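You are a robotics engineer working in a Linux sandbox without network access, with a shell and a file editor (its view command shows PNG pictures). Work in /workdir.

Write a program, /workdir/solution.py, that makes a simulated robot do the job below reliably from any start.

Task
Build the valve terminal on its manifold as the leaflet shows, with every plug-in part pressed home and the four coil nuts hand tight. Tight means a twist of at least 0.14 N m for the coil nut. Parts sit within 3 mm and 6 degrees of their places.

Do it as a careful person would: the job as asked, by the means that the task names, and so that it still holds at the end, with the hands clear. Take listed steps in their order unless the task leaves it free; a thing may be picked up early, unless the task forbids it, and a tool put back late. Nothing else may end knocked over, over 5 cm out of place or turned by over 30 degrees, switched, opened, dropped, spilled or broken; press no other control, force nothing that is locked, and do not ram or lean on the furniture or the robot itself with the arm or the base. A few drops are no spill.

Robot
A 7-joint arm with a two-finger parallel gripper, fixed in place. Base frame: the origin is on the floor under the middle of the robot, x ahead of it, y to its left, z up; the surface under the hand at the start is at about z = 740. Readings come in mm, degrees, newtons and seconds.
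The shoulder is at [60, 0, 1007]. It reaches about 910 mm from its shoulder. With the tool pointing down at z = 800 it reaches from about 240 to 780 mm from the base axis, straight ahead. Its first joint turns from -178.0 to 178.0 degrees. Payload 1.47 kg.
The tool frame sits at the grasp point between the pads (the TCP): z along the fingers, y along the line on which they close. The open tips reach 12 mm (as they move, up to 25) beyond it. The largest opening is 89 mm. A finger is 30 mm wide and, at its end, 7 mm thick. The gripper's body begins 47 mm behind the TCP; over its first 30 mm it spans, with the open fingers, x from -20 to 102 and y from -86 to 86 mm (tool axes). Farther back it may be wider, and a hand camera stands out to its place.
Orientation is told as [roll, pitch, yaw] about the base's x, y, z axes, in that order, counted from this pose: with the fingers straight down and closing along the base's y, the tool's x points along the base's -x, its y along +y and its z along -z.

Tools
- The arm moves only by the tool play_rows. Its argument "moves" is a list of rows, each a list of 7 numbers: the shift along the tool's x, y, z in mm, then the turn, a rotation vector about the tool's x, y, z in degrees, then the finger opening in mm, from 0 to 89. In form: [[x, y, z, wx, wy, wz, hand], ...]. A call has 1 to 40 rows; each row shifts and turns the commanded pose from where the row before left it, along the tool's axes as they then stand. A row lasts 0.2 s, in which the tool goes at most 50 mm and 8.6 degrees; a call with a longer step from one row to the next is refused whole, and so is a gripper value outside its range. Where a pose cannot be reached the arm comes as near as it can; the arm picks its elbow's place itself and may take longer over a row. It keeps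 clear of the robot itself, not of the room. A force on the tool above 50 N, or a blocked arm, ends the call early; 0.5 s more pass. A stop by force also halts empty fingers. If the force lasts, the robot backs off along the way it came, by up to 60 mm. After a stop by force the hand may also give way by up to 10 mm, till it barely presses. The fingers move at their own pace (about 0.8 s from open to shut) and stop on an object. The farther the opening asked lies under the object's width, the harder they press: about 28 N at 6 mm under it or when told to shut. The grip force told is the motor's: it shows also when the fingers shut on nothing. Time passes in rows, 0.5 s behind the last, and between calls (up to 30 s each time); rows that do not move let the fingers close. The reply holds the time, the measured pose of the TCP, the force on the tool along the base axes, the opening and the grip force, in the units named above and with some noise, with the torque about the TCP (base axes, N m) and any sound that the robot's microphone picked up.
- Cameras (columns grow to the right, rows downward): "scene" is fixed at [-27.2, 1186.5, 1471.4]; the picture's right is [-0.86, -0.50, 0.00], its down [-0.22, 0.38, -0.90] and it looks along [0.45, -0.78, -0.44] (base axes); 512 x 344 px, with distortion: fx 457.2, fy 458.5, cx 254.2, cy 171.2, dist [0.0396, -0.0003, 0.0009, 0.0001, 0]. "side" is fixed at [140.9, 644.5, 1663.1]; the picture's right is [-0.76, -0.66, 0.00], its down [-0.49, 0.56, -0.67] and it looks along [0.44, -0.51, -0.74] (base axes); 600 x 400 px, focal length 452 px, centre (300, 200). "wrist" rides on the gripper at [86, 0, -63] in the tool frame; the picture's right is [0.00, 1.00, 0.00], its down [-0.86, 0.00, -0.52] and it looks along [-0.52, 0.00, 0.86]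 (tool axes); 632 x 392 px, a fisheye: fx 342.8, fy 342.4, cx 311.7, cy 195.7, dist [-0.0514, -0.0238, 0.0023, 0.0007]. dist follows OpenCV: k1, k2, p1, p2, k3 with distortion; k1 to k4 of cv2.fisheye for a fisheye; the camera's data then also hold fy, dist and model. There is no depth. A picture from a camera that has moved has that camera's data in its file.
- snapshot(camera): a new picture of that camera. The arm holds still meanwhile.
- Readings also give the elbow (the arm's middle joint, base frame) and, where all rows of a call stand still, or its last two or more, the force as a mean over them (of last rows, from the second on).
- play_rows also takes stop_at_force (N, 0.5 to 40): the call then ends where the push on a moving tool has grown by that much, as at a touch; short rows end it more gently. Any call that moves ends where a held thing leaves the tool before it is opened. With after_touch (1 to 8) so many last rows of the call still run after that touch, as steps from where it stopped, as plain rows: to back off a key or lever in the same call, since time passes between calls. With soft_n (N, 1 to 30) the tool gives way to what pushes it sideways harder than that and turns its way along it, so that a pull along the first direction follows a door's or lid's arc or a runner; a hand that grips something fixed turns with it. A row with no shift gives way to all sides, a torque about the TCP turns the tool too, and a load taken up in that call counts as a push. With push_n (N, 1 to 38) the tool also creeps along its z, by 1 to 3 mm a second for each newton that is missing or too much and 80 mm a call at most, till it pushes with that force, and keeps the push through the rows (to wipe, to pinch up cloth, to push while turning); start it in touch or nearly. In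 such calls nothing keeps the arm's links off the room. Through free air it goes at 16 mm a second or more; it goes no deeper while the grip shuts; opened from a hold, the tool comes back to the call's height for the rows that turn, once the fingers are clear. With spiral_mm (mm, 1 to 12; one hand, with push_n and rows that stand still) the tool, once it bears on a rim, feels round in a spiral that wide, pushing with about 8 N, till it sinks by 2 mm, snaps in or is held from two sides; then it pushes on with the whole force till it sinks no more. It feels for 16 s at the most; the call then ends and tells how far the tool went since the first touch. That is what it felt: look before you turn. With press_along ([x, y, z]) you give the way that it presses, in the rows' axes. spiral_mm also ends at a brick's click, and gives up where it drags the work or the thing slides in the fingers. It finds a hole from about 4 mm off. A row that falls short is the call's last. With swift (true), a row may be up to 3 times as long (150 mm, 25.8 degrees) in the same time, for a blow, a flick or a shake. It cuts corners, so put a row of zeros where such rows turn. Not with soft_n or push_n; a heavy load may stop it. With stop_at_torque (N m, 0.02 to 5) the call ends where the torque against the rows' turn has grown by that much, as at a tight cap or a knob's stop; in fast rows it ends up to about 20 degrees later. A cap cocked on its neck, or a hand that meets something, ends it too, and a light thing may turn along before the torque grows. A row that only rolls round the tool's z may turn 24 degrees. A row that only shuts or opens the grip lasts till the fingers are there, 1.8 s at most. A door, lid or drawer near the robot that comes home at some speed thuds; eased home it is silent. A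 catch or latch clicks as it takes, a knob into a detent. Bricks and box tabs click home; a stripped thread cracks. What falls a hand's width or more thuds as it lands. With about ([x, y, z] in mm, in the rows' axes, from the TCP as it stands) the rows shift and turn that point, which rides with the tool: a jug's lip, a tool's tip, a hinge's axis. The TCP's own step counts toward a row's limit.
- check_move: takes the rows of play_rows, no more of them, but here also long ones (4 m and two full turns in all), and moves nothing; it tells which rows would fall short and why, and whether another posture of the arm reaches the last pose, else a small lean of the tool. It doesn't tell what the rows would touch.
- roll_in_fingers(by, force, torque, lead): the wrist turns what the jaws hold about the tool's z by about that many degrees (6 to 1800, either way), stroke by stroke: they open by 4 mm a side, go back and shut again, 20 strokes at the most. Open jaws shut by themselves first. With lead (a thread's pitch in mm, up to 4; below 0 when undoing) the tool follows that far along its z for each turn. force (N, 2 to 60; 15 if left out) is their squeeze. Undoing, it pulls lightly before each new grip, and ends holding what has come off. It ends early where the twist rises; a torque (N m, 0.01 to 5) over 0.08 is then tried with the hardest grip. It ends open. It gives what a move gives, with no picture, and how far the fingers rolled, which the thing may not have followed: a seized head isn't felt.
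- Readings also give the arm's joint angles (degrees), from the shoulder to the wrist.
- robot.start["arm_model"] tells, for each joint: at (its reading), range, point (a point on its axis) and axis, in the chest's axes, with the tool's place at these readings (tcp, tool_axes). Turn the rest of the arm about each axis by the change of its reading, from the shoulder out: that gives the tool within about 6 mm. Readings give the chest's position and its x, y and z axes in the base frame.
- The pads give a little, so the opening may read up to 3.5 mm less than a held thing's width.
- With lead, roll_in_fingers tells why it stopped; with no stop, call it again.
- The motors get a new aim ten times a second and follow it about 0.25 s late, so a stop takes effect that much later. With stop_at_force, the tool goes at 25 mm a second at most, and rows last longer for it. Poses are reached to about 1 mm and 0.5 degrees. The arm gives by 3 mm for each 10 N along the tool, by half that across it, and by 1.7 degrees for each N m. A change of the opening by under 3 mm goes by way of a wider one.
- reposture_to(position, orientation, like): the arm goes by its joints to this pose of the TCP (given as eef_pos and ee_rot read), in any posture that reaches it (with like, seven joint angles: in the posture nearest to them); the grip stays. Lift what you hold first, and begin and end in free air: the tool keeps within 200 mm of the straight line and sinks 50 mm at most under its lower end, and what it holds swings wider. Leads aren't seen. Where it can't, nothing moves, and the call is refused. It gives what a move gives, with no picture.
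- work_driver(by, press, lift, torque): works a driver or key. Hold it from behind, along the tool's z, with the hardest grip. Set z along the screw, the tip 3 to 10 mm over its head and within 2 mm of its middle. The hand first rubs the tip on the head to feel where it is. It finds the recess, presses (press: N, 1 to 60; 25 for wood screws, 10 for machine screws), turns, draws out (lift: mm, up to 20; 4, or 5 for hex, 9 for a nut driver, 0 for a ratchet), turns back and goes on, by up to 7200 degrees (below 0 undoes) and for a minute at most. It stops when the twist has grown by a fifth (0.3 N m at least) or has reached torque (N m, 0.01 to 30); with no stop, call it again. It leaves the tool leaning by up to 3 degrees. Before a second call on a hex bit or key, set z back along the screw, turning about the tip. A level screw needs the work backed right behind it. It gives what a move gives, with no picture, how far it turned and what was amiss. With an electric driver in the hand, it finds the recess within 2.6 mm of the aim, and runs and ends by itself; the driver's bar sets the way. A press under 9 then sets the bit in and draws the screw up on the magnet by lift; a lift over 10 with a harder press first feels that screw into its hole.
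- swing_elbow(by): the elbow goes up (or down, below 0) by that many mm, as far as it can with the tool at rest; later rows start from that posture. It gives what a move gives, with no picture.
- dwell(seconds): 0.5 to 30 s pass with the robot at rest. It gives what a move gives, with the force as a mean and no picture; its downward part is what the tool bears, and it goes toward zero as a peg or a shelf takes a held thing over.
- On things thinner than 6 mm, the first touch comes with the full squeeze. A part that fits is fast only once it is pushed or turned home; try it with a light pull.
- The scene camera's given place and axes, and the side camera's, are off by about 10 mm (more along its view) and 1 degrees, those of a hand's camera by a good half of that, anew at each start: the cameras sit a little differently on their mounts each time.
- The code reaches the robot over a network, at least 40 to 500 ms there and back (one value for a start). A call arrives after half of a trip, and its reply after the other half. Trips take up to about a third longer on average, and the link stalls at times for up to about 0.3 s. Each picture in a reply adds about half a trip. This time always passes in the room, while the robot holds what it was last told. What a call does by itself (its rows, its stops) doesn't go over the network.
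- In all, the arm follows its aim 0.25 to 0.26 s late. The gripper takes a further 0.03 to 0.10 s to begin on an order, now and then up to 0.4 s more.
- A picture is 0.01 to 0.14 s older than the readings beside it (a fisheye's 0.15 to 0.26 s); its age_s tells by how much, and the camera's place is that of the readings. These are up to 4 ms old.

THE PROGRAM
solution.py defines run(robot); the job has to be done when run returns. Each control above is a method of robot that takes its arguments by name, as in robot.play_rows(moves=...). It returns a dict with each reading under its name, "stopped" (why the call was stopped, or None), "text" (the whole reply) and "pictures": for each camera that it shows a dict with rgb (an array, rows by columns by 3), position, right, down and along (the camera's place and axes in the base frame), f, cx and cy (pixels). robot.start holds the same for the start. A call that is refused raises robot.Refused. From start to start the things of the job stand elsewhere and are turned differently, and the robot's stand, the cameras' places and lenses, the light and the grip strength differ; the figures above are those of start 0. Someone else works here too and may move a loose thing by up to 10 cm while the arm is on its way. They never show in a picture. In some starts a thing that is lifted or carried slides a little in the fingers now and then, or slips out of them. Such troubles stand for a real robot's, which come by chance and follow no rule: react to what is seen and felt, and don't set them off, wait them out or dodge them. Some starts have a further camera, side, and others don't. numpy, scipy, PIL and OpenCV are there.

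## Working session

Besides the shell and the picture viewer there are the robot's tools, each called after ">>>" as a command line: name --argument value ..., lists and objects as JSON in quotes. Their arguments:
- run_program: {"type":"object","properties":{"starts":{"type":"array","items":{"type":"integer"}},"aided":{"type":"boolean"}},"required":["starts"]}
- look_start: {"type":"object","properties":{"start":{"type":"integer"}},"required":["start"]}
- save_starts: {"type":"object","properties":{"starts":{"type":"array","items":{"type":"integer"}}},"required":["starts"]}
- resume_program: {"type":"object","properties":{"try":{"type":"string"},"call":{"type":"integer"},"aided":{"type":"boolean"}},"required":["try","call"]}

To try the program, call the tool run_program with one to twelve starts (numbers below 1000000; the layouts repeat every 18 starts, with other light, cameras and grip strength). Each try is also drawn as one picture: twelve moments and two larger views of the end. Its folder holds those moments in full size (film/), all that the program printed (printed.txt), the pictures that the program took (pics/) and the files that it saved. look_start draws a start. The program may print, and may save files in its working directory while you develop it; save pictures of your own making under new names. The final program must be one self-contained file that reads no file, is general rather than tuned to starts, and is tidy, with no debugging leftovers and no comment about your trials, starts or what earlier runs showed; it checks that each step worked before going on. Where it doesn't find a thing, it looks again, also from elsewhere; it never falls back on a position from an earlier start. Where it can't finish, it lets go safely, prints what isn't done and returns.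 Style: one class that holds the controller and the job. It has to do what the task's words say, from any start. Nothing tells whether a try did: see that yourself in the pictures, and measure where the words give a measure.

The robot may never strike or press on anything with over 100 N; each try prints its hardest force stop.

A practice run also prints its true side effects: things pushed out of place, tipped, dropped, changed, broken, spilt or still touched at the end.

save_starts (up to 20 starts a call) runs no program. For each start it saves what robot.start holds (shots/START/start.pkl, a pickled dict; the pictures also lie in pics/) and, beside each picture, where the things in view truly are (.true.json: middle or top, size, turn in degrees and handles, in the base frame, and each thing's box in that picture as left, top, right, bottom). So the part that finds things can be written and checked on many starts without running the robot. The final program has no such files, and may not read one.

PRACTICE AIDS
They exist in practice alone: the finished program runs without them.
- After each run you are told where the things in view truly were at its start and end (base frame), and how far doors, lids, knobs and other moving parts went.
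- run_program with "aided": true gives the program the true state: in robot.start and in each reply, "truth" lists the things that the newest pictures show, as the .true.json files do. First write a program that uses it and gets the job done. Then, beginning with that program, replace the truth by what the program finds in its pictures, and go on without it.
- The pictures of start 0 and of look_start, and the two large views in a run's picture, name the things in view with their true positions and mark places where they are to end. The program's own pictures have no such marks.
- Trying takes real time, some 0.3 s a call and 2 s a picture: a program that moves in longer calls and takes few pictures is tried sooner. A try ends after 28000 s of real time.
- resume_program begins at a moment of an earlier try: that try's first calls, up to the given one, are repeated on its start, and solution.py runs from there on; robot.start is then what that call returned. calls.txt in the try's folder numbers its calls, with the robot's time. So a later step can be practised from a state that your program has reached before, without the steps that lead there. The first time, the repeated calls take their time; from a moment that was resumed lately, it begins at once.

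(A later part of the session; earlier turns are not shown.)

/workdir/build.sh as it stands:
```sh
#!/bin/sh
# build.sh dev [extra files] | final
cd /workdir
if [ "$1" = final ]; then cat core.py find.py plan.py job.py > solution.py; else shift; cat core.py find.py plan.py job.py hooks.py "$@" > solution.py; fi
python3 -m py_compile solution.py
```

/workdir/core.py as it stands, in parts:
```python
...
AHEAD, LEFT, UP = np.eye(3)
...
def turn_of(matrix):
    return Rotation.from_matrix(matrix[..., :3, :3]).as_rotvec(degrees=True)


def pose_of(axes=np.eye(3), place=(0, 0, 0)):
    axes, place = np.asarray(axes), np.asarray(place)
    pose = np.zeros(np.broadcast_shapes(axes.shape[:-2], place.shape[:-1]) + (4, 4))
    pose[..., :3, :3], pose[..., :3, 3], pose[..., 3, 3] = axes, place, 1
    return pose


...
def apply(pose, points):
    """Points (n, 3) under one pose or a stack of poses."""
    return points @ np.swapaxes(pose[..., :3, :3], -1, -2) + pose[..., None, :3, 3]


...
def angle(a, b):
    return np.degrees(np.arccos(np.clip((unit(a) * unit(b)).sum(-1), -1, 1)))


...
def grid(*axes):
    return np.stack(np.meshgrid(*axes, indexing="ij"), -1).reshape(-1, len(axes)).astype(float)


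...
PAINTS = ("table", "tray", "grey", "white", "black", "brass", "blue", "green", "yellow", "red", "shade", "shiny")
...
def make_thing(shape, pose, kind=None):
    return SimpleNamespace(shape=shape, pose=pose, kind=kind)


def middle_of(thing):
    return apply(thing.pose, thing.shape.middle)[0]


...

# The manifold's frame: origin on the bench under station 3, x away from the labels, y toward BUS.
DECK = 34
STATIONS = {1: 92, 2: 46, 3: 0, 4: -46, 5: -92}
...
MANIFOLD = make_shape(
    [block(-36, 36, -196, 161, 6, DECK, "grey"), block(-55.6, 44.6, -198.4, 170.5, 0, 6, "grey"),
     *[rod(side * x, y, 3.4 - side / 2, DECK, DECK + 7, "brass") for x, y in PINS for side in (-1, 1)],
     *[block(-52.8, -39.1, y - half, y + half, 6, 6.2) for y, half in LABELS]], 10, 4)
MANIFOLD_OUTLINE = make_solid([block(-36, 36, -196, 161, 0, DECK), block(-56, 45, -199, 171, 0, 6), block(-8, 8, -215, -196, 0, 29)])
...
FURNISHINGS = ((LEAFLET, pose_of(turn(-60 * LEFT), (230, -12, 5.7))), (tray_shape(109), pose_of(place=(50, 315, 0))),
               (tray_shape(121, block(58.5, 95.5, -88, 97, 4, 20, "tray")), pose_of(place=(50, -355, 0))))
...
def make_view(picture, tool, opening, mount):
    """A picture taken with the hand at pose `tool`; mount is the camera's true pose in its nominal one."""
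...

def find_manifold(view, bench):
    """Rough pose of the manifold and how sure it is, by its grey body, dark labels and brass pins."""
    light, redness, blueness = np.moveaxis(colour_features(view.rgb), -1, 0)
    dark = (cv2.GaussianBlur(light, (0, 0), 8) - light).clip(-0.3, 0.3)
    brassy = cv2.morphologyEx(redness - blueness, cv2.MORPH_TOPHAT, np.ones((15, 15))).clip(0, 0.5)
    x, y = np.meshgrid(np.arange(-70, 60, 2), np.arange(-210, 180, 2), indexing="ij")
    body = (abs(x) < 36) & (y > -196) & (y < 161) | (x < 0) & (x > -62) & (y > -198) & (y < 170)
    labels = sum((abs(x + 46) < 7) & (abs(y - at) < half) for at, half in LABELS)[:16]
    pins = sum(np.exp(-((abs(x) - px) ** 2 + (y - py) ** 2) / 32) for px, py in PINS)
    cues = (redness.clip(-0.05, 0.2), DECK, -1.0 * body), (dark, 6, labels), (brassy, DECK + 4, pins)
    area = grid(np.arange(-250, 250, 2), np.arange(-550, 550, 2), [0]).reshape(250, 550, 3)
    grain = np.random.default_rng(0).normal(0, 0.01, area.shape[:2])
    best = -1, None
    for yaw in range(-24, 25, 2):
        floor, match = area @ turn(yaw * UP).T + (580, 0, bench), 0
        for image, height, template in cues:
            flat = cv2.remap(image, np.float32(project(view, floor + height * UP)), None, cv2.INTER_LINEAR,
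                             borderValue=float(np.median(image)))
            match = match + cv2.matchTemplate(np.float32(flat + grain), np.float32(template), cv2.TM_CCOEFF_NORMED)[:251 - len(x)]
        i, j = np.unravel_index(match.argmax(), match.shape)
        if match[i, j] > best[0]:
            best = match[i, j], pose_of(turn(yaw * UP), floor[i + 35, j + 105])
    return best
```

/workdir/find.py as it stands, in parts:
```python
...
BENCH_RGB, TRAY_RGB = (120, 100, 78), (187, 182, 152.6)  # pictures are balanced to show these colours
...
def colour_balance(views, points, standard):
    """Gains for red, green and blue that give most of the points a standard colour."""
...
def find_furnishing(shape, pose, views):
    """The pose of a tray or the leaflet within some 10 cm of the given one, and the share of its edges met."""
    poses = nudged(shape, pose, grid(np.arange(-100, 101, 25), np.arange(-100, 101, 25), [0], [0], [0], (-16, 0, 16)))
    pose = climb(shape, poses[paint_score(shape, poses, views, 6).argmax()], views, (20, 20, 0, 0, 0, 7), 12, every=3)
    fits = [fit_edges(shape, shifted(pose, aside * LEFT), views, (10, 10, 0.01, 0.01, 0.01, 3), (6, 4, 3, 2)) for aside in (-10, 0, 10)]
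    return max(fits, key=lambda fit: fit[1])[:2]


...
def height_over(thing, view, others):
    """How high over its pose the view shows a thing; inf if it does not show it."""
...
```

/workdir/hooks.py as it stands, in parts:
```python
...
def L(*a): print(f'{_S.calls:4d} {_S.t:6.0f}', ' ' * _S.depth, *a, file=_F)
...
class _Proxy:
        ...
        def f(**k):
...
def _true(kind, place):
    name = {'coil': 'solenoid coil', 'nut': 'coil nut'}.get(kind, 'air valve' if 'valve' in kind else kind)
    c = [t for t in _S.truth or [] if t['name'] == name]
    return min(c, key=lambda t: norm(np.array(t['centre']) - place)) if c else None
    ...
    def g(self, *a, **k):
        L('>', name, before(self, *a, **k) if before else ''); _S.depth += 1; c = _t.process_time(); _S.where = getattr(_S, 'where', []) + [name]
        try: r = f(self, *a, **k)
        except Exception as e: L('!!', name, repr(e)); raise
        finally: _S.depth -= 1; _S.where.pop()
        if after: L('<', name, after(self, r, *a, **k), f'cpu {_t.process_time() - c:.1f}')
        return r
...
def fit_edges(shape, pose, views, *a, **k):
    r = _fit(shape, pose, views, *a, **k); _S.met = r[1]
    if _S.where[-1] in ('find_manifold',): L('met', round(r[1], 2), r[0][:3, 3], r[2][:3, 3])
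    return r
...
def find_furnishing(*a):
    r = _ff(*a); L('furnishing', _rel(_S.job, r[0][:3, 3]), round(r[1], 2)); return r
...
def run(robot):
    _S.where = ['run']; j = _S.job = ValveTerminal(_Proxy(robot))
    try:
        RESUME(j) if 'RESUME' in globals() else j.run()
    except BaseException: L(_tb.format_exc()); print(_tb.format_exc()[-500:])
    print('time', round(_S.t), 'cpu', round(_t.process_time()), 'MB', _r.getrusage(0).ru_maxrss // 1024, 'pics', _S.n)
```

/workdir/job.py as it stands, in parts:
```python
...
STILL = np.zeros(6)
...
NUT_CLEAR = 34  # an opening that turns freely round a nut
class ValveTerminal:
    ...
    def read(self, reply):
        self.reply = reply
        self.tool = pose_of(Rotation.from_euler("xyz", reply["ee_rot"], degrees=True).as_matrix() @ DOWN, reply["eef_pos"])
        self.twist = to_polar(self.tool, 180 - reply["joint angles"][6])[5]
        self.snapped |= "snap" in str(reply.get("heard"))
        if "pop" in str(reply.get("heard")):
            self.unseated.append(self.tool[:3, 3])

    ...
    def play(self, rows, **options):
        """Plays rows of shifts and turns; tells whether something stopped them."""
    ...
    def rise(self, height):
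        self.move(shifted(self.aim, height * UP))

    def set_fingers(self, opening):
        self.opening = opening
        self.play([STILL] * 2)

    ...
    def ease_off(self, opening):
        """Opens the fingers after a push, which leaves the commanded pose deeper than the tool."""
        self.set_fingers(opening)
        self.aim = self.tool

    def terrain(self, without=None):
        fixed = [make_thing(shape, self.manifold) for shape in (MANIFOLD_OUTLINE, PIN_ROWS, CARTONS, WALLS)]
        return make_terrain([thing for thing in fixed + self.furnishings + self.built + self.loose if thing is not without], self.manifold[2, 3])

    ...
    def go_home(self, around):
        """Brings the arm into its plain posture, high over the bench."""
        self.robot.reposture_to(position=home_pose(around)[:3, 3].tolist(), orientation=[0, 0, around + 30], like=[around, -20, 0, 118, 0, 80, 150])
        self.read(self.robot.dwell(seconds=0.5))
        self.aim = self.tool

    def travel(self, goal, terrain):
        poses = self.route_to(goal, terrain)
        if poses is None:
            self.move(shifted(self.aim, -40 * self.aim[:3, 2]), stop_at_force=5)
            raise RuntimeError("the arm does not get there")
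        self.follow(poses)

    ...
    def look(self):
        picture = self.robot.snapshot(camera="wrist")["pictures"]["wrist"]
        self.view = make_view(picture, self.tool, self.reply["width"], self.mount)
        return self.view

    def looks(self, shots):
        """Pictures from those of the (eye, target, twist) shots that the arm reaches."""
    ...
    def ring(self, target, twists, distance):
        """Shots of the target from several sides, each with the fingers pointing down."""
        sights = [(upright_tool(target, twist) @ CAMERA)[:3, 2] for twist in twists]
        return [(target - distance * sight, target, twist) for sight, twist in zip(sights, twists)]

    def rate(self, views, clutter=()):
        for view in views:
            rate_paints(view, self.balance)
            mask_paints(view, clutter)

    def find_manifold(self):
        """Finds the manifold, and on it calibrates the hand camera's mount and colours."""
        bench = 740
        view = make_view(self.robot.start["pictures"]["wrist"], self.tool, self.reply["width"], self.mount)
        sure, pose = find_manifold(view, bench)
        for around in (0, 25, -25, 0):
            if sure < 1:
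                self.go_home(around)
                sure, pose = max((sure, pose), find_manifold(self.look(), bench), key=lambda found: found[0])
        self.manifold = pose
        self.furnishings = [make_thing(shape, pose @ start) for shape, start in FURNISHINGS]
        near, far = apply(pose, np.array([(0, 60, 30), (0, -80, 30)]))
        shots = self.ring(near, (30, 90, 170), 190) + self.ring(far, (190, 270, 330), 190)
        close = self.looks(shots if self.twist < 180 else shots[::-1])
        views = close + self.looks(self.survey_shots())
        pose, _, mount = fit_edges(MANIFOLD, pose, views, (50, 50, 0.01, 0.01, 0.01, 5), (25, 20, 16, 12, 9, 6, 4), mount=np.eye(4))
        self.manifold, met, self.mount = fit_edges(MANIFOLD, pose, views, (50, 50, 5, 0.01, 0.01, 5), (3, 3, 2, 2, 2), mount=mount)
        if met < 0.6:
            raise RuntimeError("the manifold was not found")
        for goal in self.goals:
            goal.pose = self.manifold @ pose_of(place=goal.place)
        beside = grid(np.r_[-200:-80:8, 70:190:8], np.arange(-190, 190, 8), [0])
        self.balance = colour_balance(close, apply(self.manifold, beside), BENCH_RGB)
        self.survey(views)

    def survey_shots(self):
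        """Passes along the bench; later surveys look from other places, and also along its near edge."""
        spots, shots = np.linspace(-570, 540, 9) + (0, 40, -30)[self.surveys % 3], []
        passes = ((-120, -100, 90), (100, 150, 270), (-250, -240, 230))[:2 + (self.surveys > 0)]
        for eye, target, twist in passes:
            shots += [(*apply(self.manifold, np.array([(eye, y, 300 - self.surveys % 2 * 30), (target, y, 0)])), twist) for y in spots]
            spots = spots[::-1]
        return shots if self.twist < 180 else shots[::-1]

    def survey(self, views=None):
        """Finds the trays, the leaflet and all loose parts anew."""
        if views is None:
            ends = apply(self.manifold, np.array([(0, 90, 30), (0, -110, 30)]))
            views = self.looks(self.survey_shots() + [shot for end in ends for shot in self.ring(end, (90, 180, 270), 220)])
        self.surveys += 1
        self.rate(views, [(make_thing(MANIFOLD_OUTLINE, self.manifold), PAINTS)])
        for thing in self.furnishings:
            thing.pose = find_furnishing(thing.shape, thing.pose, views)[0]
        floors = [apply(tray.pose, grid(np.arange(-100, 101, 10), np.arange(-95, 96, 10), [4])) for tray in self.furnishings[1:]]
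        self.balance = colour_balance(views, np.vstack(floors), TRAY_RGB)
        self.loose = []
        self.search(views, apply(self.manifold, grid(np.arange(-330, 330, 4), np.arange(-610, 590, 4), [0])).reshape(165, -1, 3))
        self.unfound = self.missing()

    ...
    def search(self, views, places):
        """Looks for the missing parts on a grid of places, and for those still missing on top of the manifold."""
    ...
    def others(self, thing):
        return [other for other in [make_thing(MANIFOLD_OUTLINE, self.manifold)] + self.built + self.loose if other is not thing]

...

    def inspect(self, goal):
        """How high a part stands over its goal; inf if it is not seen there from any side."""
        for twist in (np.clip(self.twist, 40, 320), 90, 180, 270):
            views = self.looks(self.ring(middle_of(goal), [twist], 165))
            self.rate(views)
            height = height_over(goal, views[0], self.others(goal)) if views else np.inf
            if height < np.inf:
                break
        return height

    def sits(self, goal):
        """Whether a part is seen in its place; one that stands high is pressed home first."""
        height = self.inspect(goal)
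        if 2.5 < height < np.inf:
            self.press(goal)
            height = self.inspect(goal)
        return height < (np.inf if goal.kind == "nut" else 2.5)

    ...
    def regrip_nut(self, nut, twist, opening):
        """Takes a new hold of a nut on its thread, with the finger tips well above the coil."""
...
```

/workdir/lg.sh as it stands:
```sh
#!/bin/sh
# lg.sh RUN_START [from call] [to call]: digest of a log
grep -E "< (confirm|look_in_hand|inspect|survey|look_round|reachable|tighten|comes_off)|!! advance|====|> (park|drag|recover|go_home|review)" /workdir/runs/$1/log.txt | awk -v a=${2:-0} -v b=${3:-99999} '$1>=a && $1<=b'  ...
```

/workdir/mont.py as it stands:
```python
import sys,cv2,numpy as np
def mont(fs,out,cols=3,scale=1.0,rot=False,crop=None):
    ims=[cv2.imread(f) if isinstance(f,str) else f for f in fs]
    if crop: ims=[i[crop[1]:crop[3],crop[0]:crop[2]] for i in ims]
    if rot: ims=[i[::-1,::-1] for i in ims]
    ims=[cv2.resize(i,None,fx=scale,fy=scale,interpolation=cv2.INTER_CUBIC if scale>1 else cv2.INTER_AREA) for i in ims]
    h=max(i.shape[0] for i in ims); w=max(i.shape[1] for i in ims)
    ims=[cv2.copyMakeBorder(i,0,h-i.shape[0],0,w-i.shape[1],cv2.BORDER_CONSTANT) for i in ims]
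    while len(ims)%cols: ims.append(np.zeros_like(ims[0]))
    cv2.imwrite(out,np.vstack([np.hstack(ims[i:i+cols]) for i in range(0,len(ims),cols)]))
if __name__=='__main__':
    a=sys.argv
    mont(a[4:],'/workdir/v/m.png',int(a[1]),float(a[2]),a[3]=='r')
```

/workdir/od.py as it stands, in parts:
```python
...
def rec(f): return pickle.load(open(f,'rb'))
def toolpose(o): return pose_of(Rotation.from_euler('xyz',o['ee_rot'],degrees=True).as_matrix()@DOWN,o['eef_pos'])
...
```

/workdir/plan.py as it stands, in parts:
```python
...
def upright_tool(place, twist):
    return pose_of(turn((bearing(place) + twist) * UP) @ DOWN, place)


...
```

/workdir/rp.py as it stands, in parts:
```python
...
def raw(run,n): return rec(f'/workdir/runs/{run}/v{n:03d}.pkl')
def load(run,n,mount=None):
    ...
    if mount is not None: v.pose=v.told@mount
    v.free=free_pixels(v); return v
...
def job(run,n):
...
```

View /workdir/v/m.png

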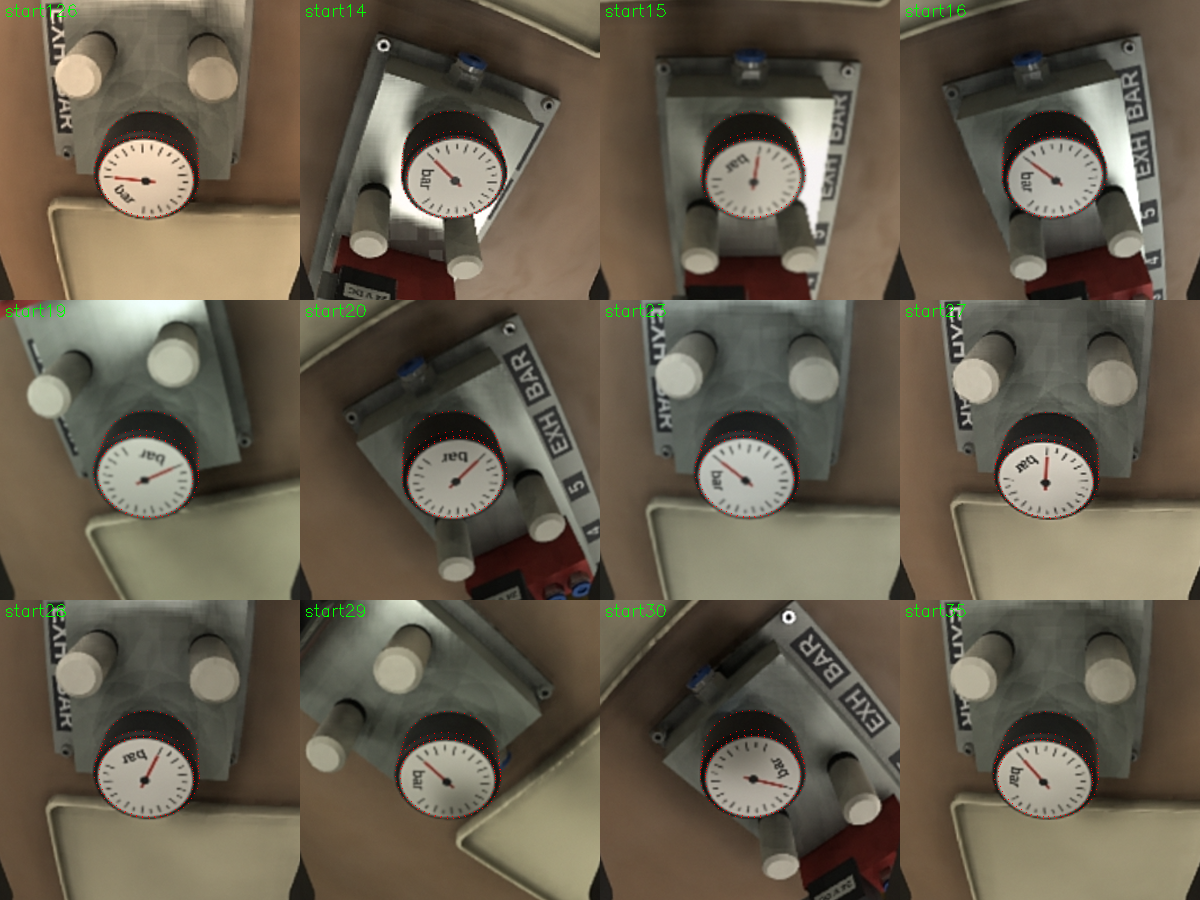

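```bash
cd /workdir; for s in 15 28 30 14; do echo "=== $s"; ./lg.sh 017_start$s | awk '/!! advance/{n=9} n>0{print; n--}' | grep -vE "> review" | cut -c1-150; done
```

```text
=== 15
 156 248 !! advance RuntimeError('it slipped out of the fingers')
 156 248 > recover 
 161 254 < inspect 0.1 [ 62.6 48.7 100. 0.1 0. ] ERR [ 0.3 -0.2 0.3] yaw -0.0 tilt 0/0
 173 277 < inspect inf [ 3.8 -34.1 100. 0.7 6.9] ERR [-91.8 15.8 33.8] yaw 127.0 tilt 0/0
 185 296 < look_round 15 missing {} 
 185 296 > fetch blue valve ========
 186 296 < reachable_grasp blue valve [-87. 134. 13.] cost 7.8 lean 60 tilt 37 twist 322 w 64/82 hold [ 0. -17.4 25.5]
 189 314 < confirm True met 0.50 rate 53 moved [0.6 0.1 0. ] ERR [ 0.1 -0.3 0.9] yaw 171.8 tilt 97/99
 320 526 !! advance RuntimeError('it slipped out of the fingers')
 320 526 > recover 
 334 549 < look_round 10 missing {'coil': 1} 
 433 690 < survey 11 missing {} 
 433 690 > fetch coil ========
 434 690 < reachable_grasp coil [ -97. -323. 13.] cost 0.6 lean 0 tilt 0 twist 157 w 24/42 hold [ 0. 0. 38.9]
 436 712 < confirm True met 0.91 rate 46 moved [-0.1 0.1 -0. ] ERR [0.2 0.3 0.4] yaw 0.0 tilt 0/0
 443 725 < look_in_hand badly False met 0.67 moved [-0.3 0.1 2.2] pitch -1.8 new ERR [-0.5 0.5 0. ] yaw -0.0 tilt 2/2 old ERR [-0.3 0.5 2.2] yaw 0.0 t
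 489 809 !! advance RuntimeError('the fingers did not close on it')
 489 809 > fetch coil ========
 490 809 < reachable_grasp coil [ 55. -512. 13.] cost 1.0 lean 0 tilt 0 twist 17 w 24/42 hold [ 0. 0. 38.9]
 493 828 < confirm True met 0.78 rate 51 moved [-0.3 0. -0. ] ERR [ 0.1 -0.3 0.4] yaw -0.6 tilt 0/0
 504 849 < look_in_hand badly False met 0.58 moved [-0.3 0.1 2.1] pitch -1.7 new ERR [-0.4 0.1 0.1] yaw -0.0 tilt 2/3 old ERR [-0.2 0.2 2.2] yaw -0.0 
 526 890 < inspect 0.7 [68.4 45.8 91.8 0.7 -1. ] ERR [ 0.7 -0.2 0.2] yaw -0.0 tilt 0/0
 526 890 > fetch coil ========
 527 890 < reachable_grasp coil [ 185. -371. 13.] cost 2.1 lean 8 tilt 8 twist 8 w 24/42 hold [ 0.5 0. 41. ]
 529 899 < confirm True met 0.81 rate 50 moved [ 0.1 0.1 -0. ] ERR [-0.7 -0.4 0.4] yaw 0.1 tilt 0/0
=== 28
 239 354 !! advance RuntimeError('it slipped out of the fingers')
 239 354 > recover 
 253 376 < look_round 10 missing {'coil': 1} 
 352 504 < survey 11 missing {} 
 352 504 > fetch coil ========
 353 504 < reachable_grasp coil [ 46. -549. 13.] cost 0.6 lean 0 tilt 0 twist 108 w 24/42 hold [ 0. 0. 38.9]
 355 526 < confirm True met 0.90 rate 45 moved [ 0.3 -0.4 -0. ] ERR [ 0.2 -0.3 0.7] yaw -0.1 tilt 0/0
 365 543 < look_in_hand badly False met 0.45 moved [-0.2 -0. 0.1] pitch 0.3 new ERR [-0.2 0.2 0.8] yaw 0.2 tilt 0/1 old ERR [0. 0.2 0.9] yaw 0.2 tilt 
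 576 966 !! advance RuntimeError('it slipped out of the fingers')
 576 966 > recover 
 581 971 < inspect -0.5 [ 89.9 55. 100. -0.5 -0. ] ERR [ 0.1 -0.2 0.6] yaw -0.0 tilt 0/0
 593 993 < inspect inf [ 20.8 -39. 99. -2.2 0. ] ERR [ 0.1 -46.2 0.5] yaw 0.0 tilt 0/0
 605 1010 < look_round 6 missing {} 
 605 1010 > fetch nut ========
 606 1010 < reachable_grasp nut [109. -40. 6.] cost 0.3 lean 0 tilt 0 twist 215 w 22/40 hold [ 0. 0. 29.4]
 608 1022 < confirm True met 0.92 rate 50 moved [ 0.1 0.2 -0. ] ERR [ 0.5 -0.3 0.7] yaw 0.0 tilt 0/0
 726 1244 !! advance RuntimeError('it slipped out of the fingers')
 726 1244 > recover 
 740 1266 < look_round 5 missing {} 
 740 1266 > fetch nut ========
 741 1266 < reachable_grasp nut [-124. 49. 6.] cost 0.3 lean 0 tilt 0 twist 244 w 22/40 hold [ 0. 0. 29.4]
 743 1274 < confirm True met 0.92 rate 54 moved [-0.5 0.2 -0. ] ERR [-0.3 0.5 0.7] yaw 0.0 tilt 0/0
 754 1290 < look_in_hand badly False met 0.71 moved [-0.2 0. -0.1] pitch -0.0 new ERR [-0.4 -0.2 0.7] yaw 0.0 tilt 0/0 old ERR [-0.7 -0.2 0.6] yaw 0.0
 807 1395 < tighten None coil ERR [0.5 0.8 0.5] yaw 1.0 tilt 0/0 nut ERR [ 0. -0.2 0.5] yaw 0.0 tilt 0/0
 897 1563 !! advance RuntimeError('it slipped out of the fingers')
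 897 1563 > recover 
 911 1584 < look_round 3 missing {} 
 911 1584 > fetch silencer ========
 912 1584 < reachable_grasp silencer [ 134. -139. 24.] cost 0.2 lean 0 tilt 0 twist 98 w 16/34 hold [ 0. 0. 45.]
 914 1590 < confirm True met 0.59 rate 48 moved [0.1 0.4 0. ] ERR [ 0.4 -0. 0.6] yaw 0.0 tilt 0/0
 923 1603 < look_in_hand badly False met 0.79 moved [ 0.3 -0. 0.3] pitch 0.0 new ERR [ 0.6 -0.3 0.1] yaw 0.0 tilt 0/0 old ERR [0.5 0. 0.4] yaw 0.0 til
 938 1621 < inspect 0.9 [71.4 35.5 95.9 0.9 0.5] ERR [ 0. -0.2 0.6] yaw 0.0 tilt 0/0
 994 1709 !! advance RuntimeError('it slipped out of the fingers')
 994 1709 > recover 
1008 1732 < look_round 1 missing {} 
1008 1732 > fetch gauge ========
1009 1732 < reachable_grasp gauge [-163. -439. 15.] cost 2.7 lean 45 tilt 14 twist 32 w 40/58 hold [10.5 0. 44.5]
1012 1751 < confirm True met 0.84 rate 42 moved [0.4 0.2 0. ] 
1021 1769 < look_in_hand badly False met 1.00 moved [-0.2 0. -0.1] pitch 0.3 new old 
1035 1788 < inspect 0.7 [ 78.3 46.3 100. 0.7 0.1] 
=== 30
 84 119 !! advance RuntimeError('it slipped out of the fingers')
 84 119 > recover 
 98 139 < look_round 17 missing {} 
 98 139 > fetch bus module ========
 99 139 < reachable_grasp bus module [144. 152. 17.] cost 13.4 lean 90 tilt 0 twist 192 w 64/82 hold [ 0. -10.9 22. ]
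 101 145 < confirm True met 0.70 rate 44 moved [-0. -0. 0.] ERR [ 0.2 -0.3 0. ] yaw 20.1 tilt 90/90
 106 154 > park 
 110 161 < look_in_hand badly False met 0.55 moved [-0.3 0. 0.1] pitch 0.2 new ERR [-0.3 0.1 0.1] yaw 86.7 tilt 90/90 old ERR [-0.7 0. 0.2] yaw 86.6 t
 151 225 !! advance RuntimeError('it slipped out of the fingers')
 151 225 > recover 
 165 244 < look_round 17 missing {} 
 165 244 > fetch bus module ========
 166 244 < reachable_grasp bus module [-243. 300. 17.] cost 6.3 lean 60 tilt 30 twist 220 w 64/82 hold [ 0. -12. 28.9]
 168 250 < confirm True met 0.76 rate 45 moved [-0.2 0.3 0. ] ERR [-0.4 0.5 0. ] yaw 162.4 tilt 90/90
 173 259 > park 
 177 266 < look_in_hand badly False met 0.75 moved [-0.2 0.1 0.1] pitch 0.1 new ERR [-0.1 0.1 -0.5] yaw 0.1 tilt 0/0 old ERR [-0.1 0.2 -0.2] yaw 0.2 t
 758 1233 !! advance RuntimeError('it slipped out of the fingers')
 758 1233 > recover 
 772 1256 < look_round 4 missing {} 
 772 1256 > fetch nut ========
 773 1256 < reachable_grasp nut [ 204. -331. 11.] cost 14.3 lean 90 tilt 15 twist 283 w 22/40 hold [23.4 0. 6. ]
 775 1260 < confirm True met 0.97 rate 53 moved [-0. -0. -0.] ERR [ 0.2 -0.2 0.1] yaw 0.0 tilt 90/90
 781 1270 > park 
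 785 1274 < look_in_hand badly False met 0.66 moved [-0. -0. 0.] pitch 0.4 new ERR [-0.2 0.7 0. ] yaw 0.0 tilt 89/90 old ERR [-0.2 0.7 0.1] yaw 0.0 ti
 990 1623 !! advance RuntimeError('it slipped out of the fingers')
 990 1623 > recover 
1004 1646 < look_round 1 missing {} 
1004 1646 > fetch gauge ========
1005 1646 < reachable_grasp gauge [-151. -211. 20.] cost 2.8 lean 30 tilt 60 twist 108 w 40/58 hold [-14.1 0. 46.4]
1007 1657 < confirm True met 0.72 rate 46 moved [ 0. -0.1 -0. ] 
1016 1671 < look_in_hand badly False met 0.70 moved [-0. 0. -0.2] pitch -0.5 new old 
1028 1687 < inspect 0.5 [ 77. 44.7 100. 0.5 0.3] 
=== 14
 591 1097 !! advance RuntimeError('it slipped out of the fingers')
 591 1097 > recover 
 605 1120 < look_round 4 missing {} 
 605 1120 > fetch nut ========
 606 1120 < reachable_grasp nut [-101. -331. 11.] cost 8.8 lean 60 tilt 30 twist 8 w 22/40 hold [20.3 0. 24.7]
 608 1128 < confirm True met 0.75 rate 46 moved [-0.3 -0. -0. ] ERR [-0.1 0.5 0.1] yaw 0.0 tilt 90/90
 613 1137 > park 
 616 1140 !! advance RuntimeError('it slipped out of the fingers')
 616 1140 > recover 
 630 1162 < look_round 4 missing {} 
 630 1162 > fetch nut ========
 631 1162 < reachable_grasp nut [ -97. -332. 6.] cost 0.3 lean 0 tilt 0 twist 58 w 22/40 hold [ 0. 0. 29.4]
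 633 1173 < confirm True met 0.75 rate 51 moved [-0.6 -0.4 -0. ] ERR [-0.3 -0.3 0.2] yaw 0.0 tilt 0/180
 641 1199 < look_in_hand badly False met 0.44 moved [-0.1 0. 0.1] pitch -0.2 new ERR [-1. -0.2 0.1] yaw 0.0 tilt 0/180 old ERR [-1. -0.2 0.1] yaw 0.0 
 650 1222 < comes_off True
 651 1223 !! advance RuntimeError('it is upside down')
 651 1223 > park 
 655 1230 < look_in_hand badly False met 0.28 moved [0. 0. 0.] pitch -0.0 new ERR [ 0.4 -0.6 -0. ] yaw 0.0 tilt 180/180 old ERR [ 0.4 -0.6 -0. ] yaw 0
 662 1242 > fetch nut ========
 663 1242 < reachable_grasp nut [-160. 60. 6.] cost 17.8 lean 120 tilt 60 twist 251 w 22/40 hold [-15.6 0. -16.9]
 665 1249 < confirm True met 0.78 rate 50 moved [-1. 0.4 -0. ] ERR [0.1 0.2 0.2] yaw 0.0 tilt 180/180
 671 1260 > park 
 675 1266 < look_in_hand badly False met 0.71 moved [ 0. -0. 0.2] pitch -0.0 new ERR [ 0. -0.1 -0. ] yaw 0.0 tilt 90/90 old ERR [ 0. -0. 0.1] yaw 0.0 
 680 1275 > fetch nut ========
```

```bash
cd /workdir; export OMP_NUM_THREADS=1; grep -h furnishing runs/01[567]*/log.txt | awk '{k=NR%3; print k, $NF}' | sort -k1,1n -k2,2n | awk '{a[$1]=a[$1]" "$2} END{for(k in a) print k":"a[k]}' | cut -c1-260; grep -h " met " runs/01[67]*/log.txt | grep -v "<" | awk '{print $4}' | sort -n | tr '\n' ' '; echo; ls shots | wc -l; ls shots | tr '\n' ' '; cat > t42.py <<'E'
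from od import *
for d in sorted(glob.glob('shots/*/start.pkl'),key=lambda f:int(f.split('/')[1])):
    o=rec(d); v=make_view(o['pictures']['wrist'],toolpose(o),o['width'],np.eye(4)); s,p=find_manifold(v,740)
    print(d.split('/')[1],round(float(s),2),p[:2,3].round(),round(turn_of(p)[2]),end=' | ')
E
python3 t42.py
```

```text
0: 0.54 0.54 0.54 0.54 0.55 0.55 0.55 0.55 0.55 0.55 0.56 0.56 0.56 0.56 0.56 0.57 0.57 0.57 0.57 0.57 0.57 0.57 0.57 0.58 0.58 0.58 0.58 0.58 0.58 0.58 0.58 0.58 0.58 0.58 0.58 0.58 0.59 0.59 0.59 0.59 0.59 0.59 0.59 0.59 0.59 0.59 0.59 0.59 0.59 0.6 0.6 0.6 
1: 0.64 0.92 0.93 0.93 0.94 0.94 0.94 0.94 0.94 0.94 0.94 0.94 0.94 0.94 0.94 0.95 0.95 0.95 0.95 0.95 0.95 0.95 0.95 0.95 0.96 0.96 0.96 0.96 0.96 0.96 0.96 0.96 0.96 0.96 0.96 0.96 0.97 0.97 0.97 0.97 0.97 0.97 0.97 0.97 0.97 0.97 0.97 0.97 0.98 0.98 0.98 0.
2: 0.5 0.52 0.52 0.52 0.53 0.53 0.54 0.54 0.54 0.54 0.54 0.54 0.55 0.55 0.55 0.55 0.55 0.55 0.56 0.56 0.56 0.56 0.56 0.56 0.56 0.57 0.57 0.57 0.57 0.57 0.57 0.57 0.57 0.57 0.57 0.57 0.57 0.58 0.58 0.58 0.58 0.58 0.58 0.58 0.58 0.59 0.59 0.59 0.59 0.59 0.59 0.5
build_in park 0.73 0.75 0.75 0.77 0.77 0.77 0.77 0.78 0.78 0.78 0.78 0.78 0.78 0.78 0.79 0.79 0.79 0.79 0.79 0.79 0.79 0.8 0.8 0.8 0.8 0.81 0.81 0.84 0.84 0.84 0.84 0.84 0.85 0.85 0.85 0.86 0.86 0.86 0.86 0.86 0.87 0.87 0.87 0.87 0.88 0.88 0.88 0.89 
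18
0 1 10 11 12 13 14 15 16 17 2 3 4 5 6 7 8 9 0 1.33 [580.  38.] 0 | 1 1.77 [532. 136.] 0 | 2 1.54 [538.  44.] 0 | 3 1.14 [550.  -9.] 2 | 4 1.18 [ 530. -220.] 0 | 5 1.66 [534.  78.] 0 | 6 1.71 [528.  34.] 0 | 7 1.17 [522.  82.] 0 | 8 1.56 [536.  94.] 0 | 9 1.48 [544.  84.] 0 | 10 1.64 [530. 186.] 0 | 11 1.46 [ 536. -116.] 0 | 12 1.28 [534. -20.] 0 | 13 1.29 [532.  88.] 0 | 14 1.4 [584.  96.] 0 | 15 1.32 [536.  82.] 0 | 16 1.45 [532.  82.] 0 | 17 1.41 [536.  82.] 0 | 
```

```bash
cd /workdir; export OMP_NUM_THREADS=1; python3 - <<'E'
from rp import *
seen={}
for run in sorted(glob.glob('runs/01[567]_start*')):
    run=run.split('/')[1]; k=int(run.split('start')[1])%18
    try: s=raw(run,30)['state']
    except Exception: continue
    if k in seen: continue
    seen[k]=1; M=inv(s['manifold'])
    print(k,s['manifold'][:3,3].round(),[((M@p)[:2,3].round().tolist(),round(turn_of(M@p@inv(f[1]))[2])) for p,f in zip(s['furn'],FURNISHINGS)])
E
grep -l "furnishing.* 0.64" runs/01[567]*/log.txt | head -30 | xargs grep -c "furnishing" | head -0; for f in runs/01[567]*/log.txt; do grep furnishing $f | awk -v f=$f 'NR%3==1 && $NF<0.9{print f,$0}'; done
```

```text
0 [584.  34. 740.] [([234.0, -16.0], 0), ([50.0, 315.0], 0), ([51.0, -355.0], 0)]
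1 [534. 134. 740.] [([224.0, -25.0], 3), ([36.0, 304.0], 1), ([51.0, -356.0], 0)]
12 [534. -16. 740.] [([230.0, -16.0], 2), ([50.0, 315.0], 0), ([51.0, -355.0], 0)]
17 [534.  84. 740.] [([231.0, -22.0], -1), ([50.0, 315.0], 0), ([51.0, -356.0], 0)]
2 [534.  34. 740.] [([218.0, -10.0], -4), ([5.0, 335.0], -10), ([50.0, -354.0], 0)]
3 [534. -16. 740.] [([222.0, -5.0], 0), ([-17.0, 337.0], -5), ([51.0, -355.0], 0)]
5 [534.  84. 740.] [([229.0, -18.0], 0), ([51.0, 316.0], 0), ([51.0, -356.0], 0)]
9 [534.  84. 740.] [([233.0, -22.0], 5), ([51.0, 315.0], 0), ([51.0, -355.0], 0)]
11 [ 534. -116.  740.] [([193.0, -18.0], 0), ([51.0, 315.0], 0), ([51.0, -355.0], 0)]
13 [534.  84. 740.] [([201.0, -6.0], 0), ([50.0, 314.0], 0), ([50.0, -352.0], -2)]
14 [584.  84. 740.] [([220.0, -7.0], 0), ([55.0, 311.0], -1), ([51.0, -355.0], 0)]
15 [534.  84. 740.] [([191.0, -2.0], 3), ([50.0, 314.0], 0), ([51.0, -356.0], 0)]
16 [534.  84. 740.] [([240.0, -13.0], 2), ([51.0, 315.0], 0), ([51.0, -355.0], 0)]
4 [ 534. -216.  740.] [([210.0, -18.0], 3), ([51.0, 315.0], 0), ([59.0, -345.0], 2)]
6 [534.  34. 741.] [([228.0, -1.0], -3), ([50.0, 315.0], 0), ([51.0, -355.0], 0)]
7 [534.  84. 741.] [([202.0, -11.0], 3), ([50.0, 315.0], 0), ([51.0, -355.0], 0)]
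8 [534.  84. 740.] [([237.0, -6.0], -3), ([50.0, 314.0], 0), ([51.0, -355.0], 0)]
10 [534. 184. 741.] [([215.0, -15.0], -2), ([-0.0, 332.0], 4), ([51.0, -356.0], 0)]
runs/016_start15/log.txt   72     96    furnishing [191.  -2.   6.] 0.64xargs: grep: terminated by signal 13
```

>>> save_starts --starts '[1000,1001,1002,1003,1004,1005,1006,1007,1008,1009,1010,1011,1012,1013,1014,1015,1016,1017,1018,1019]'

```text
shots/1000: start.pkl, pics/000_scene.true.json, pics/000_wrist.true.json, pics/000_side.true.json
shots/1001: start.pkl, pics/000_scene.true.json, pics/000_wrist.true.json, pics/000_side.true.json
shots/1002: start.pkl, pics/000_scene.true.json, pics/000_wrist.true.json, pics/000_side.true.json
shots/1003: start.pkl, pics/000_scene.true.json, pics/000_wrist.true.json, pics/000_side.true.json
shots/1004: start.pkl, pics/000_scene.true.json, pics/000_wrist.true.json, pics/000_side.true.json
shots/1005: start.pkl, pics/000_scene.true.json, pics/000_wrist.true.json, pics/000_side.true.json
shots/1006: start.pkl, pics/000_scene.true.json, pics/000_wrist.true.json, pics/000_side.true.json
shots/1007: start.pkl, pics/000_scene.true.json, pics/000_wrist.true.json, pics/000_side.true.json
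shots/1008: start.pkl, pics/000_scene.true.json, pics/000_wrist.true.json, pics/000_side.true.json
shots/1009: start.pkl, pics/000_scene.true.json, pics/000_wrist.true.json, pics/000_side.true.json
shots/1010: start.pkl, pics/000_scene.true.json, pics/000_wrist.true.json, pics/000_side.true.json
shots/1011: start.pkl, pics/000_scene.true.json, pics/000_wrist.true.json, pics/000_side.true.json
shots/1012: start.pkl, pics/000_scene.true.json, pics/000_wrist.true.json, pics/000_side.true.json
shots/1013: start.pkl, pics/000_scene.true.json, pics/000_wrist.true.json, pics/000_side.true.json
shots/1014: start.pkl, pics/000_scene.true.json, pics/000_wrist.true.json, pics/000_side.true.json
shots/1015: start.pkl, pics/000_scene.true.json, pics/000_wrist.true.json, pics/000_side.true.json
shots/1016: start.pkl, pics/000_scene.true.json, pics/000_wrist.true.json, pics/000_side.true.json
shots/1017: start.pkl, pics/000_scene.true.json, pics/000_wrist.true.json, pics/000_side.true.json
shots/1018: start.pkl, pics/000_scene.true.json, pics/000_wrist.true.json, pics/000_side.true.json
shots/1019: start.pkl, pics/000_scene.true.json, pics/000_wrist.true.json, pics/000_side.true.json
```

```bash
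cd /workdir; export OMP_NUM_THREADS=1; grep -h furnishing runs/01[67]_start15/log.txt | awk 'NR%3==1' | head -12; cat > t42.py <<'E'
from od import *
C=rec('cal2.pkl')
for d in sorted(glob.glob('shots/*/start.pkl'),key=lambda f:int(f.split('/')[1])):
    n=int(d.split('/')[1])
    if n<18: continue
    o=rec(d); v=make_view(o['pictures']['wrist'],toolpose(o),o['width'],np.eye(4)); s,p=find_manifold(v,740)
    print(n,round(float(s),2),(p-C[n%18][0])[:2,3].round(),round(turn_of(p)[2]),end=' | ')
E
python3 t42.py
```

```text
  72     96    furnishing [191.  -2.   6.] 0.64
 542    918    furnishing [192. -20.   6.] 0.93
 665   1136    furnishing [192. -20.   6.] 0.94
 764   1302    furnishing [192. -20.   6.] 0.96
 868   1486    furnishing [192. -20.   6.] 0.95
 972   1668    furnishing [192. -20.   6.] 0.95
1076   1852    furnishing [192. -20.   6.] 0.97
1206   2087    furnishing [192. -20.   6.] 0.98
1332   2320    furnishing [192. -20.   6.] 0.94
  72     96    furnishing [192. -20.   5.] 0.97
 433    690    furnishing [193. -20.   5.] 0.94
1000 1.64 [ 6. -6.] 0 | 1001 1.62 [4. 4.] 0 | 1002 0.92 [293. 103.] -24 | 1003 1.5 [-6. -8.] 0 | 1004 1.35 [4. 2.] 0 | 1005 1.08 [-4.  8.] 0 | 1006 1.63 [-4. -2.] 0 | 1007 1.25 [-2.  2.] 0 | 1008 1.62 [2. 2.] 0 | 1009 1.59 [-2.  2.] 0 | 1010 1.36 [-6.  4.] 0 | 1011 1.3 [-4. -2.] 0 | 1012 1.22 [-2. -8.] 0 | 1013 1.39 [  2. -10.] 0 | 1014 1.67 [-0. -6.] 0 | 1015 1.42 [6. 0.] 0 | 1016 1.54 [-4. -2.] 0 | 1017 1.57 [-2. 12.] 0 | 1018 1.35 [-6. -6.] 0 | 1019 1.65 [-6.  6.] 0 | 
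```

View /workdir/shots/1002/pics/000_wrist.png

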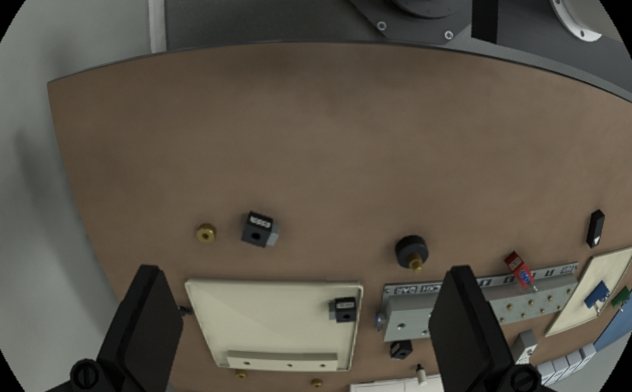

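```bash
cd /workdir; python3 - <<'E'
from od import *
for n in range(18):
    o=rec(f'shots/{n}/start.pkl'); print(n,o['eef_pos'],o['ee_rot'],o['joint angles'][0],o['joint angles'][2],o['joint angles'][6])
E
grep -A3 "> go_home" runs/016_start2/log.txt | cut -c1-220; sed -n 1,8p runs/017_start20/log.txt | cut -c1-200
```

```text
0 [390.5, -195.4, 1070.4] [0.0, 0.0, 0.0] -39.7 7.6 147.1
1 [459.1, 58.5, 1005.9] [0.0, 0.0, -0.1] 91.2 -63.3 -138.2
2 [376.4, -108.8, 1096.8] [0.0, 0.0, 0.0] -85.2 42.4 130.8
3 [337.4, -391.7, 1025.2] [0.0, 0.0, 0.0] -54.6 0.0 125.4
4 [321.4, -336.7, 999.8] [0.0, 0.0, 0.0] -50.4 -1.6 128.1
5 [409.7, -39.2, 1038.4] [0.0, 0.0, -0.1] 71.6 -51.9 -148.0
6 [422.7, -188.3, 1007.8] [0.0, 0.0, 0.0] -43.8 14.9 149.4
7 [327.7, 266.6, 1014.1] [0.0, 0.0, 0.0] 43.1 1.6 -135.5
8 [421.0, -196.9, 1099.0] [0.0, 0.0, 0.0] -41.5 11.1 149.1
9 [356.7, 372.5, 1069.7] [0.0, 0.0, 0.0] 48.9 2.5 -128.5
10 [371.6, 96.7, 1071.8] [0.0, 0.0, 0.0] 72.2 -37.7 -137.4
11 [354.9, 41.6, 1097.0] [-0.1, -0.1, 0.0] 73.4 -37.6 -137.3
12 [317.5, -357.5, 1083.5] [0.0, 0.0, 0.0] -54.3 0.1 125.8
13 [436.1, -157.5, 1074.4] [0.0, 0.0, 0.0] -36.5 12.0 154.6
14 [431.8, -281.5, 1050.7] [0.0, 0.0, 0.0] -37.6 0.5 142.9
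15 [381.3, 90.1, 1078.1] [0.0, 0.0, 0.0] 65.4 -35.1 -143.1
16 [369.1, 57.8, 1076.0] [0.0, 0.0, 0.0] 69.5 -38.2 -140.3
17 [381.9, 131.2, 1101.2] [0.0, 0.0, 0.0] 73.9 -36.5 -137.7
  22     50   > go_home 
  23     55    . {'position': [439.36, -22.01, 1070.0], 'orientation': [0.0, 0.0, 26.68], 'like': [-3.32, -20.0, 0.0, 118.0, 0.0, 80.0, 150.0]} [439.2, -22.1, 1069.8] [-0.1, 0.2, 26.8] F [-0.5, 0.7, -1.0] J -5 -19 2 150 
  24     56    . {'seconds': 0.5} [439.3, -21.9, 1069.9] [-0.2, 0.1, 26.8] F [-0.12, -0.04, 0.12] J -5 -19 2 150 Tz -0.01 w 88.7 0.1  
  26     66   . {'moves': 39} [571.9, -508.1, 949.0] [30.3, 30.1, -109.3] F [0.18, -0.16, -0.08] J -53 47 -5 -136 Tz 0.02 w 88.7 0.1  
--
  81    166     > go_home 
  82    168      . {'position': [295.29, -298.39, 1070.0], 'orientation': [0.0, 0.0, -21.74], 'like': [-51.74, -20.0, 0.0, 118.0, 0.0, 80.0, 150.0]} [295.5, -298.2, 1069.4] [0.1, -0.1, -21.6] F [-0.3, -0.7, -0.1] J -52 -
  83    170      . {'seconds': 0.5} [295.4, -298.3, 1069.9] [0.0, -0.2, -21.6] F [0.15, 0.09, -0.22] J -51 -19 0 150 Tz 0.03 w 51.9 0.0  
  84    170    < reachable_grasp bus module [251. 245.  26.] cost 4.6 lean 30 tilt 30 twist 311 w 34/52 hold [ 6.2  0.  35.7] cpu 0.2
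   0      0  > find_manifold 
   2      6   . {'moves': 19} [519.4, 77.5, 870.4] [3.4, 0.2, 35.2] F [0.13, 0.39, 0.1] J -29 10 39 156 Tz -0.01 w 88.8 0.1  
   3      6   picture 1
   5     10   . {'moves': 15} [536.5, 76.9, 868.9] [5.2, 0.4, 92.2] F [0.14, -0.04, -0.23] J -30 17 42 106 Tz 0.0 w 88.8 0.0  
   6     10   picture 2
   8     14   . {'moves': 19} [540.8, 89.4, 869.5] [0.6, -0.1, 179.2] F [0.16, 0.08, 0.19] J -44 20 58 27 Tz -0.01 w 88.8 0.0  
   9     14   picture 3
  11     17   . {'moves': 10} [539.7, -53.6, 867.7] [-0.8, 0.1, -175.3] F [-0.22, -0.36, 0.08] J -64 19 60 3 Tz 0.01 w 88.8 0.1  
```

```bash
cd /workdir; python3 - <<'E'
s=open('job.py').read()
old=s[s.index("    def find_manifold(self):"):s.index("    def survey_shots(self):")]
new='''    def find_manifold(self):
        """Looks from high up till two pictures agree on the manifold's place and closer ones bear it out."""
        seen = [spot_manifold(make_view(self.robot.start["pictures"]["wrist"], self.tool, self.reply["width"], self.mount))[1]]
        for around in (0, 20, -20, 35, -35, 10, -10):
            self.go_home(around)
            sure, pose = spot_manifold(self.look())
            if sure > 0.9 and any(norm((pose - other)[:3, 3]) < 35 and angle(pose[:3, 0], other[:3, 0]) < 9 for other in seen):
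                if self.calibrate(pose):
                    return
            seen.append(pose)
        raise RuntimeError("the manifold was not found")

    def calibrate(self, pose):
        """Fits the manifold's pose and the hand camera's mount and colours, and surveys the bench; tells whether the fit is good."""
        self.manifold, self.furnishings = pose, [make_thing(shape, pose @ start) for shape, start in FURNISHINGS]
        near, far = apply(pose, np.array([(0, 60, 30), (0, -80, 30)]))
        close = self.looks(self.ring(near, (30, 90, 170), 190) + self.ring(far, (190, 270, 330), 190))
        views = close + self.looks(self.survey_shots())
        pose, _, mount = fit_edges(MANIFOLD, pose, views, (50, 50, 0.01, 0.01, 0.01, 5), (25, 20, 16, 12, 9, 6, 4), mount=np.eye(4))
        pose, met, mount = fit_edges(MANIFOLD, pose, views, (50, 50, 5, 0.01, 0.01, 5), (3, 3, 2, 2, 2), mount=mount)
        if met < 0.6:
            return False
        self.manifold, self.mount = pose, mount
        for goal in self.goals:
            goal.pose = pose @ pose_of(place=goal.place)
        beside = grid(np.r_[-200:-80:8, 70:190:8], np.arange(-190, 190, 8), [0])
        self.balance = colour_balance(close, apply(pose, beside), BENCH_RGB)
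        self.survey(views)
        return True

'''
s=s.replace(old,new)
old=s[s.index("    def inspect(self, goal):"):s.index("    def sits(self, goal):")]
new='''    def inspect(self, goal):
        """How high a part stands over its goal; inf if it is not seen there from any side."""
        height = np.inf
        for twist in (np.clip(self.twist, 40, 320), 90, 180, 270):
            for view in self.looks(self.ring(middle_of(goal), [twist], 165)) if height > 2 else ():
                self.rate([view])
                height = min(height, height_over(goal, view, self.others(goal)))
        return height

'''
s=s.replace(old,new)
open('job.py','w').write(s)
c=open('core.py').read()
c=c.replace("def find_manifold(view, bench):","def spot_manifold(view):").replace("(580, 0, bench)","(580, 0, BENCH)")
c=c.replace("# The manifold's frame: origin on the bench under station 3, x away from the labels, y toward BUS.\nDECK = 34","# The manifold's frame: origin on the bench under station 3, x away from the labels, y toward BUS.\nBENCH, DECK = 740, 34  # rough height of the bench over the floor; height of the manifold's top")
open('core.py','w').write(c)
f=open('find.py').read()
f=f.replace("for aside in (-10, 0, 10)]","for aside in (-18, -9, 0, 9, 18)]")
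open('find.py','w').write(f)
E
sed -i 's/find_manifold(v,740)/spot_manifold(v)/' t42.py; sed -i "s/if _S.where\[-1\] in ('find_manifold',)/if _S.where[-1] in ('find_manifold', 'calibrate')/" hooks.py
python3 - <<'E'
from rp import *
# leaflet fit on the start that was off
run='016_start15'; vs=[load(run,n) for n in range(1,25)]; s=raw(run,30)['state']; j=job(run,30)
for v in vs: v.pose=v.told@s['mount']
j.rate(vs,[(make_thing(MANIFOLD_OUTLINE,j.manifold),PAINTS)])
for sh,p in FURNISHINGS:
    t=time.time(); q,m=find_furnishing(sh,j.manifold@p,vs); print((inv(j.manifold)@q)[:3,3],m,time.time()-t)
E
```

```text
[192.19 -20.2    5.7 ] 0.9616161616161616 0.41104602813720703
[ 50.51 314.38  -0.  ] 0.6265110462692789 0.5616064071655273
[  50.83 -356.33   -0.  ] 0.6183231913455037 0.6372091770172119
```

```bash
cd /workdir; python3 - <<'E'
s=open('job.py').read()
old=s[s.index("        for thing in self.furnishings:\n            thing.pose = find_furnishing"):s.index("        self.loose = []\n        self.search(views, apply(self.manifold, grid(np.arange(-330")]
new='''        for thing in self.furnishings:
            thing.pose, met = find_furnishing(thing.shape, thing.pose, views)
            if met < 0.4 and self.surveys < 3:
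                return self.survey()
        floors = [apply(tray.pose, grid(np.arange(-100, 101, 10), np.arange(-95, 96, 10), [4])) for tray in self.furnishings[1:]]
        self.balance = colour_balance(views, np.vstack(floors), TRAY_RGB)
'''
s=s.replace(old,new)
open('job.py','w').write(s)
h=open('hooks.py').read()
h=h.replace("        RESUME(j) if 'RESUME' in globals() else j.run()\n","        RESUME(j) if 'RESUME' in globals() else j.run()\n        if 'AFTER' in globals() and not j.unbuilt: AFTER(j)\n")
open('hooks.py','w').write(h)
E
cat > tq.py <<'E'


def AFTER(j):
    """dev: how much twist do the tightened nuts resist?"""
    nut = [g for g in j.goals if g.kind == 'nut'][int(j.reply['time_s']) % 4]
    j.set_fingers(NUT_CLEAR); j.travel(upright_tool(middle_of(nut) + 75 * UP, 200), j.terrain())
    j.regrip_nut(nut, 200, 0); out = []
    for k in range(9):
        if k: j.play([np.r_[0, 0, 0, 0, 0, 1.0]] + [STILL] * 2)
        tz = []
        for _ in range(3): j.play([STILL]); tz.append(j.reply['ft_torque'][2])
        if k % 2 == 0: j.robot.snapshot(camera='wrist')
        out.append(f"{j.reply['ee_rot'][2]:.1f}/{np.mean(tz):.2f}/{_true('nut', middle_of(nut))['yaw'] if k % 2 == 0 else ''}")
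    L('TORQUE', *out); j.ease_off(NUT_CLEAR); j.rise(60)
E
./build.sh dev tq.py
```

```text
(no output)
```

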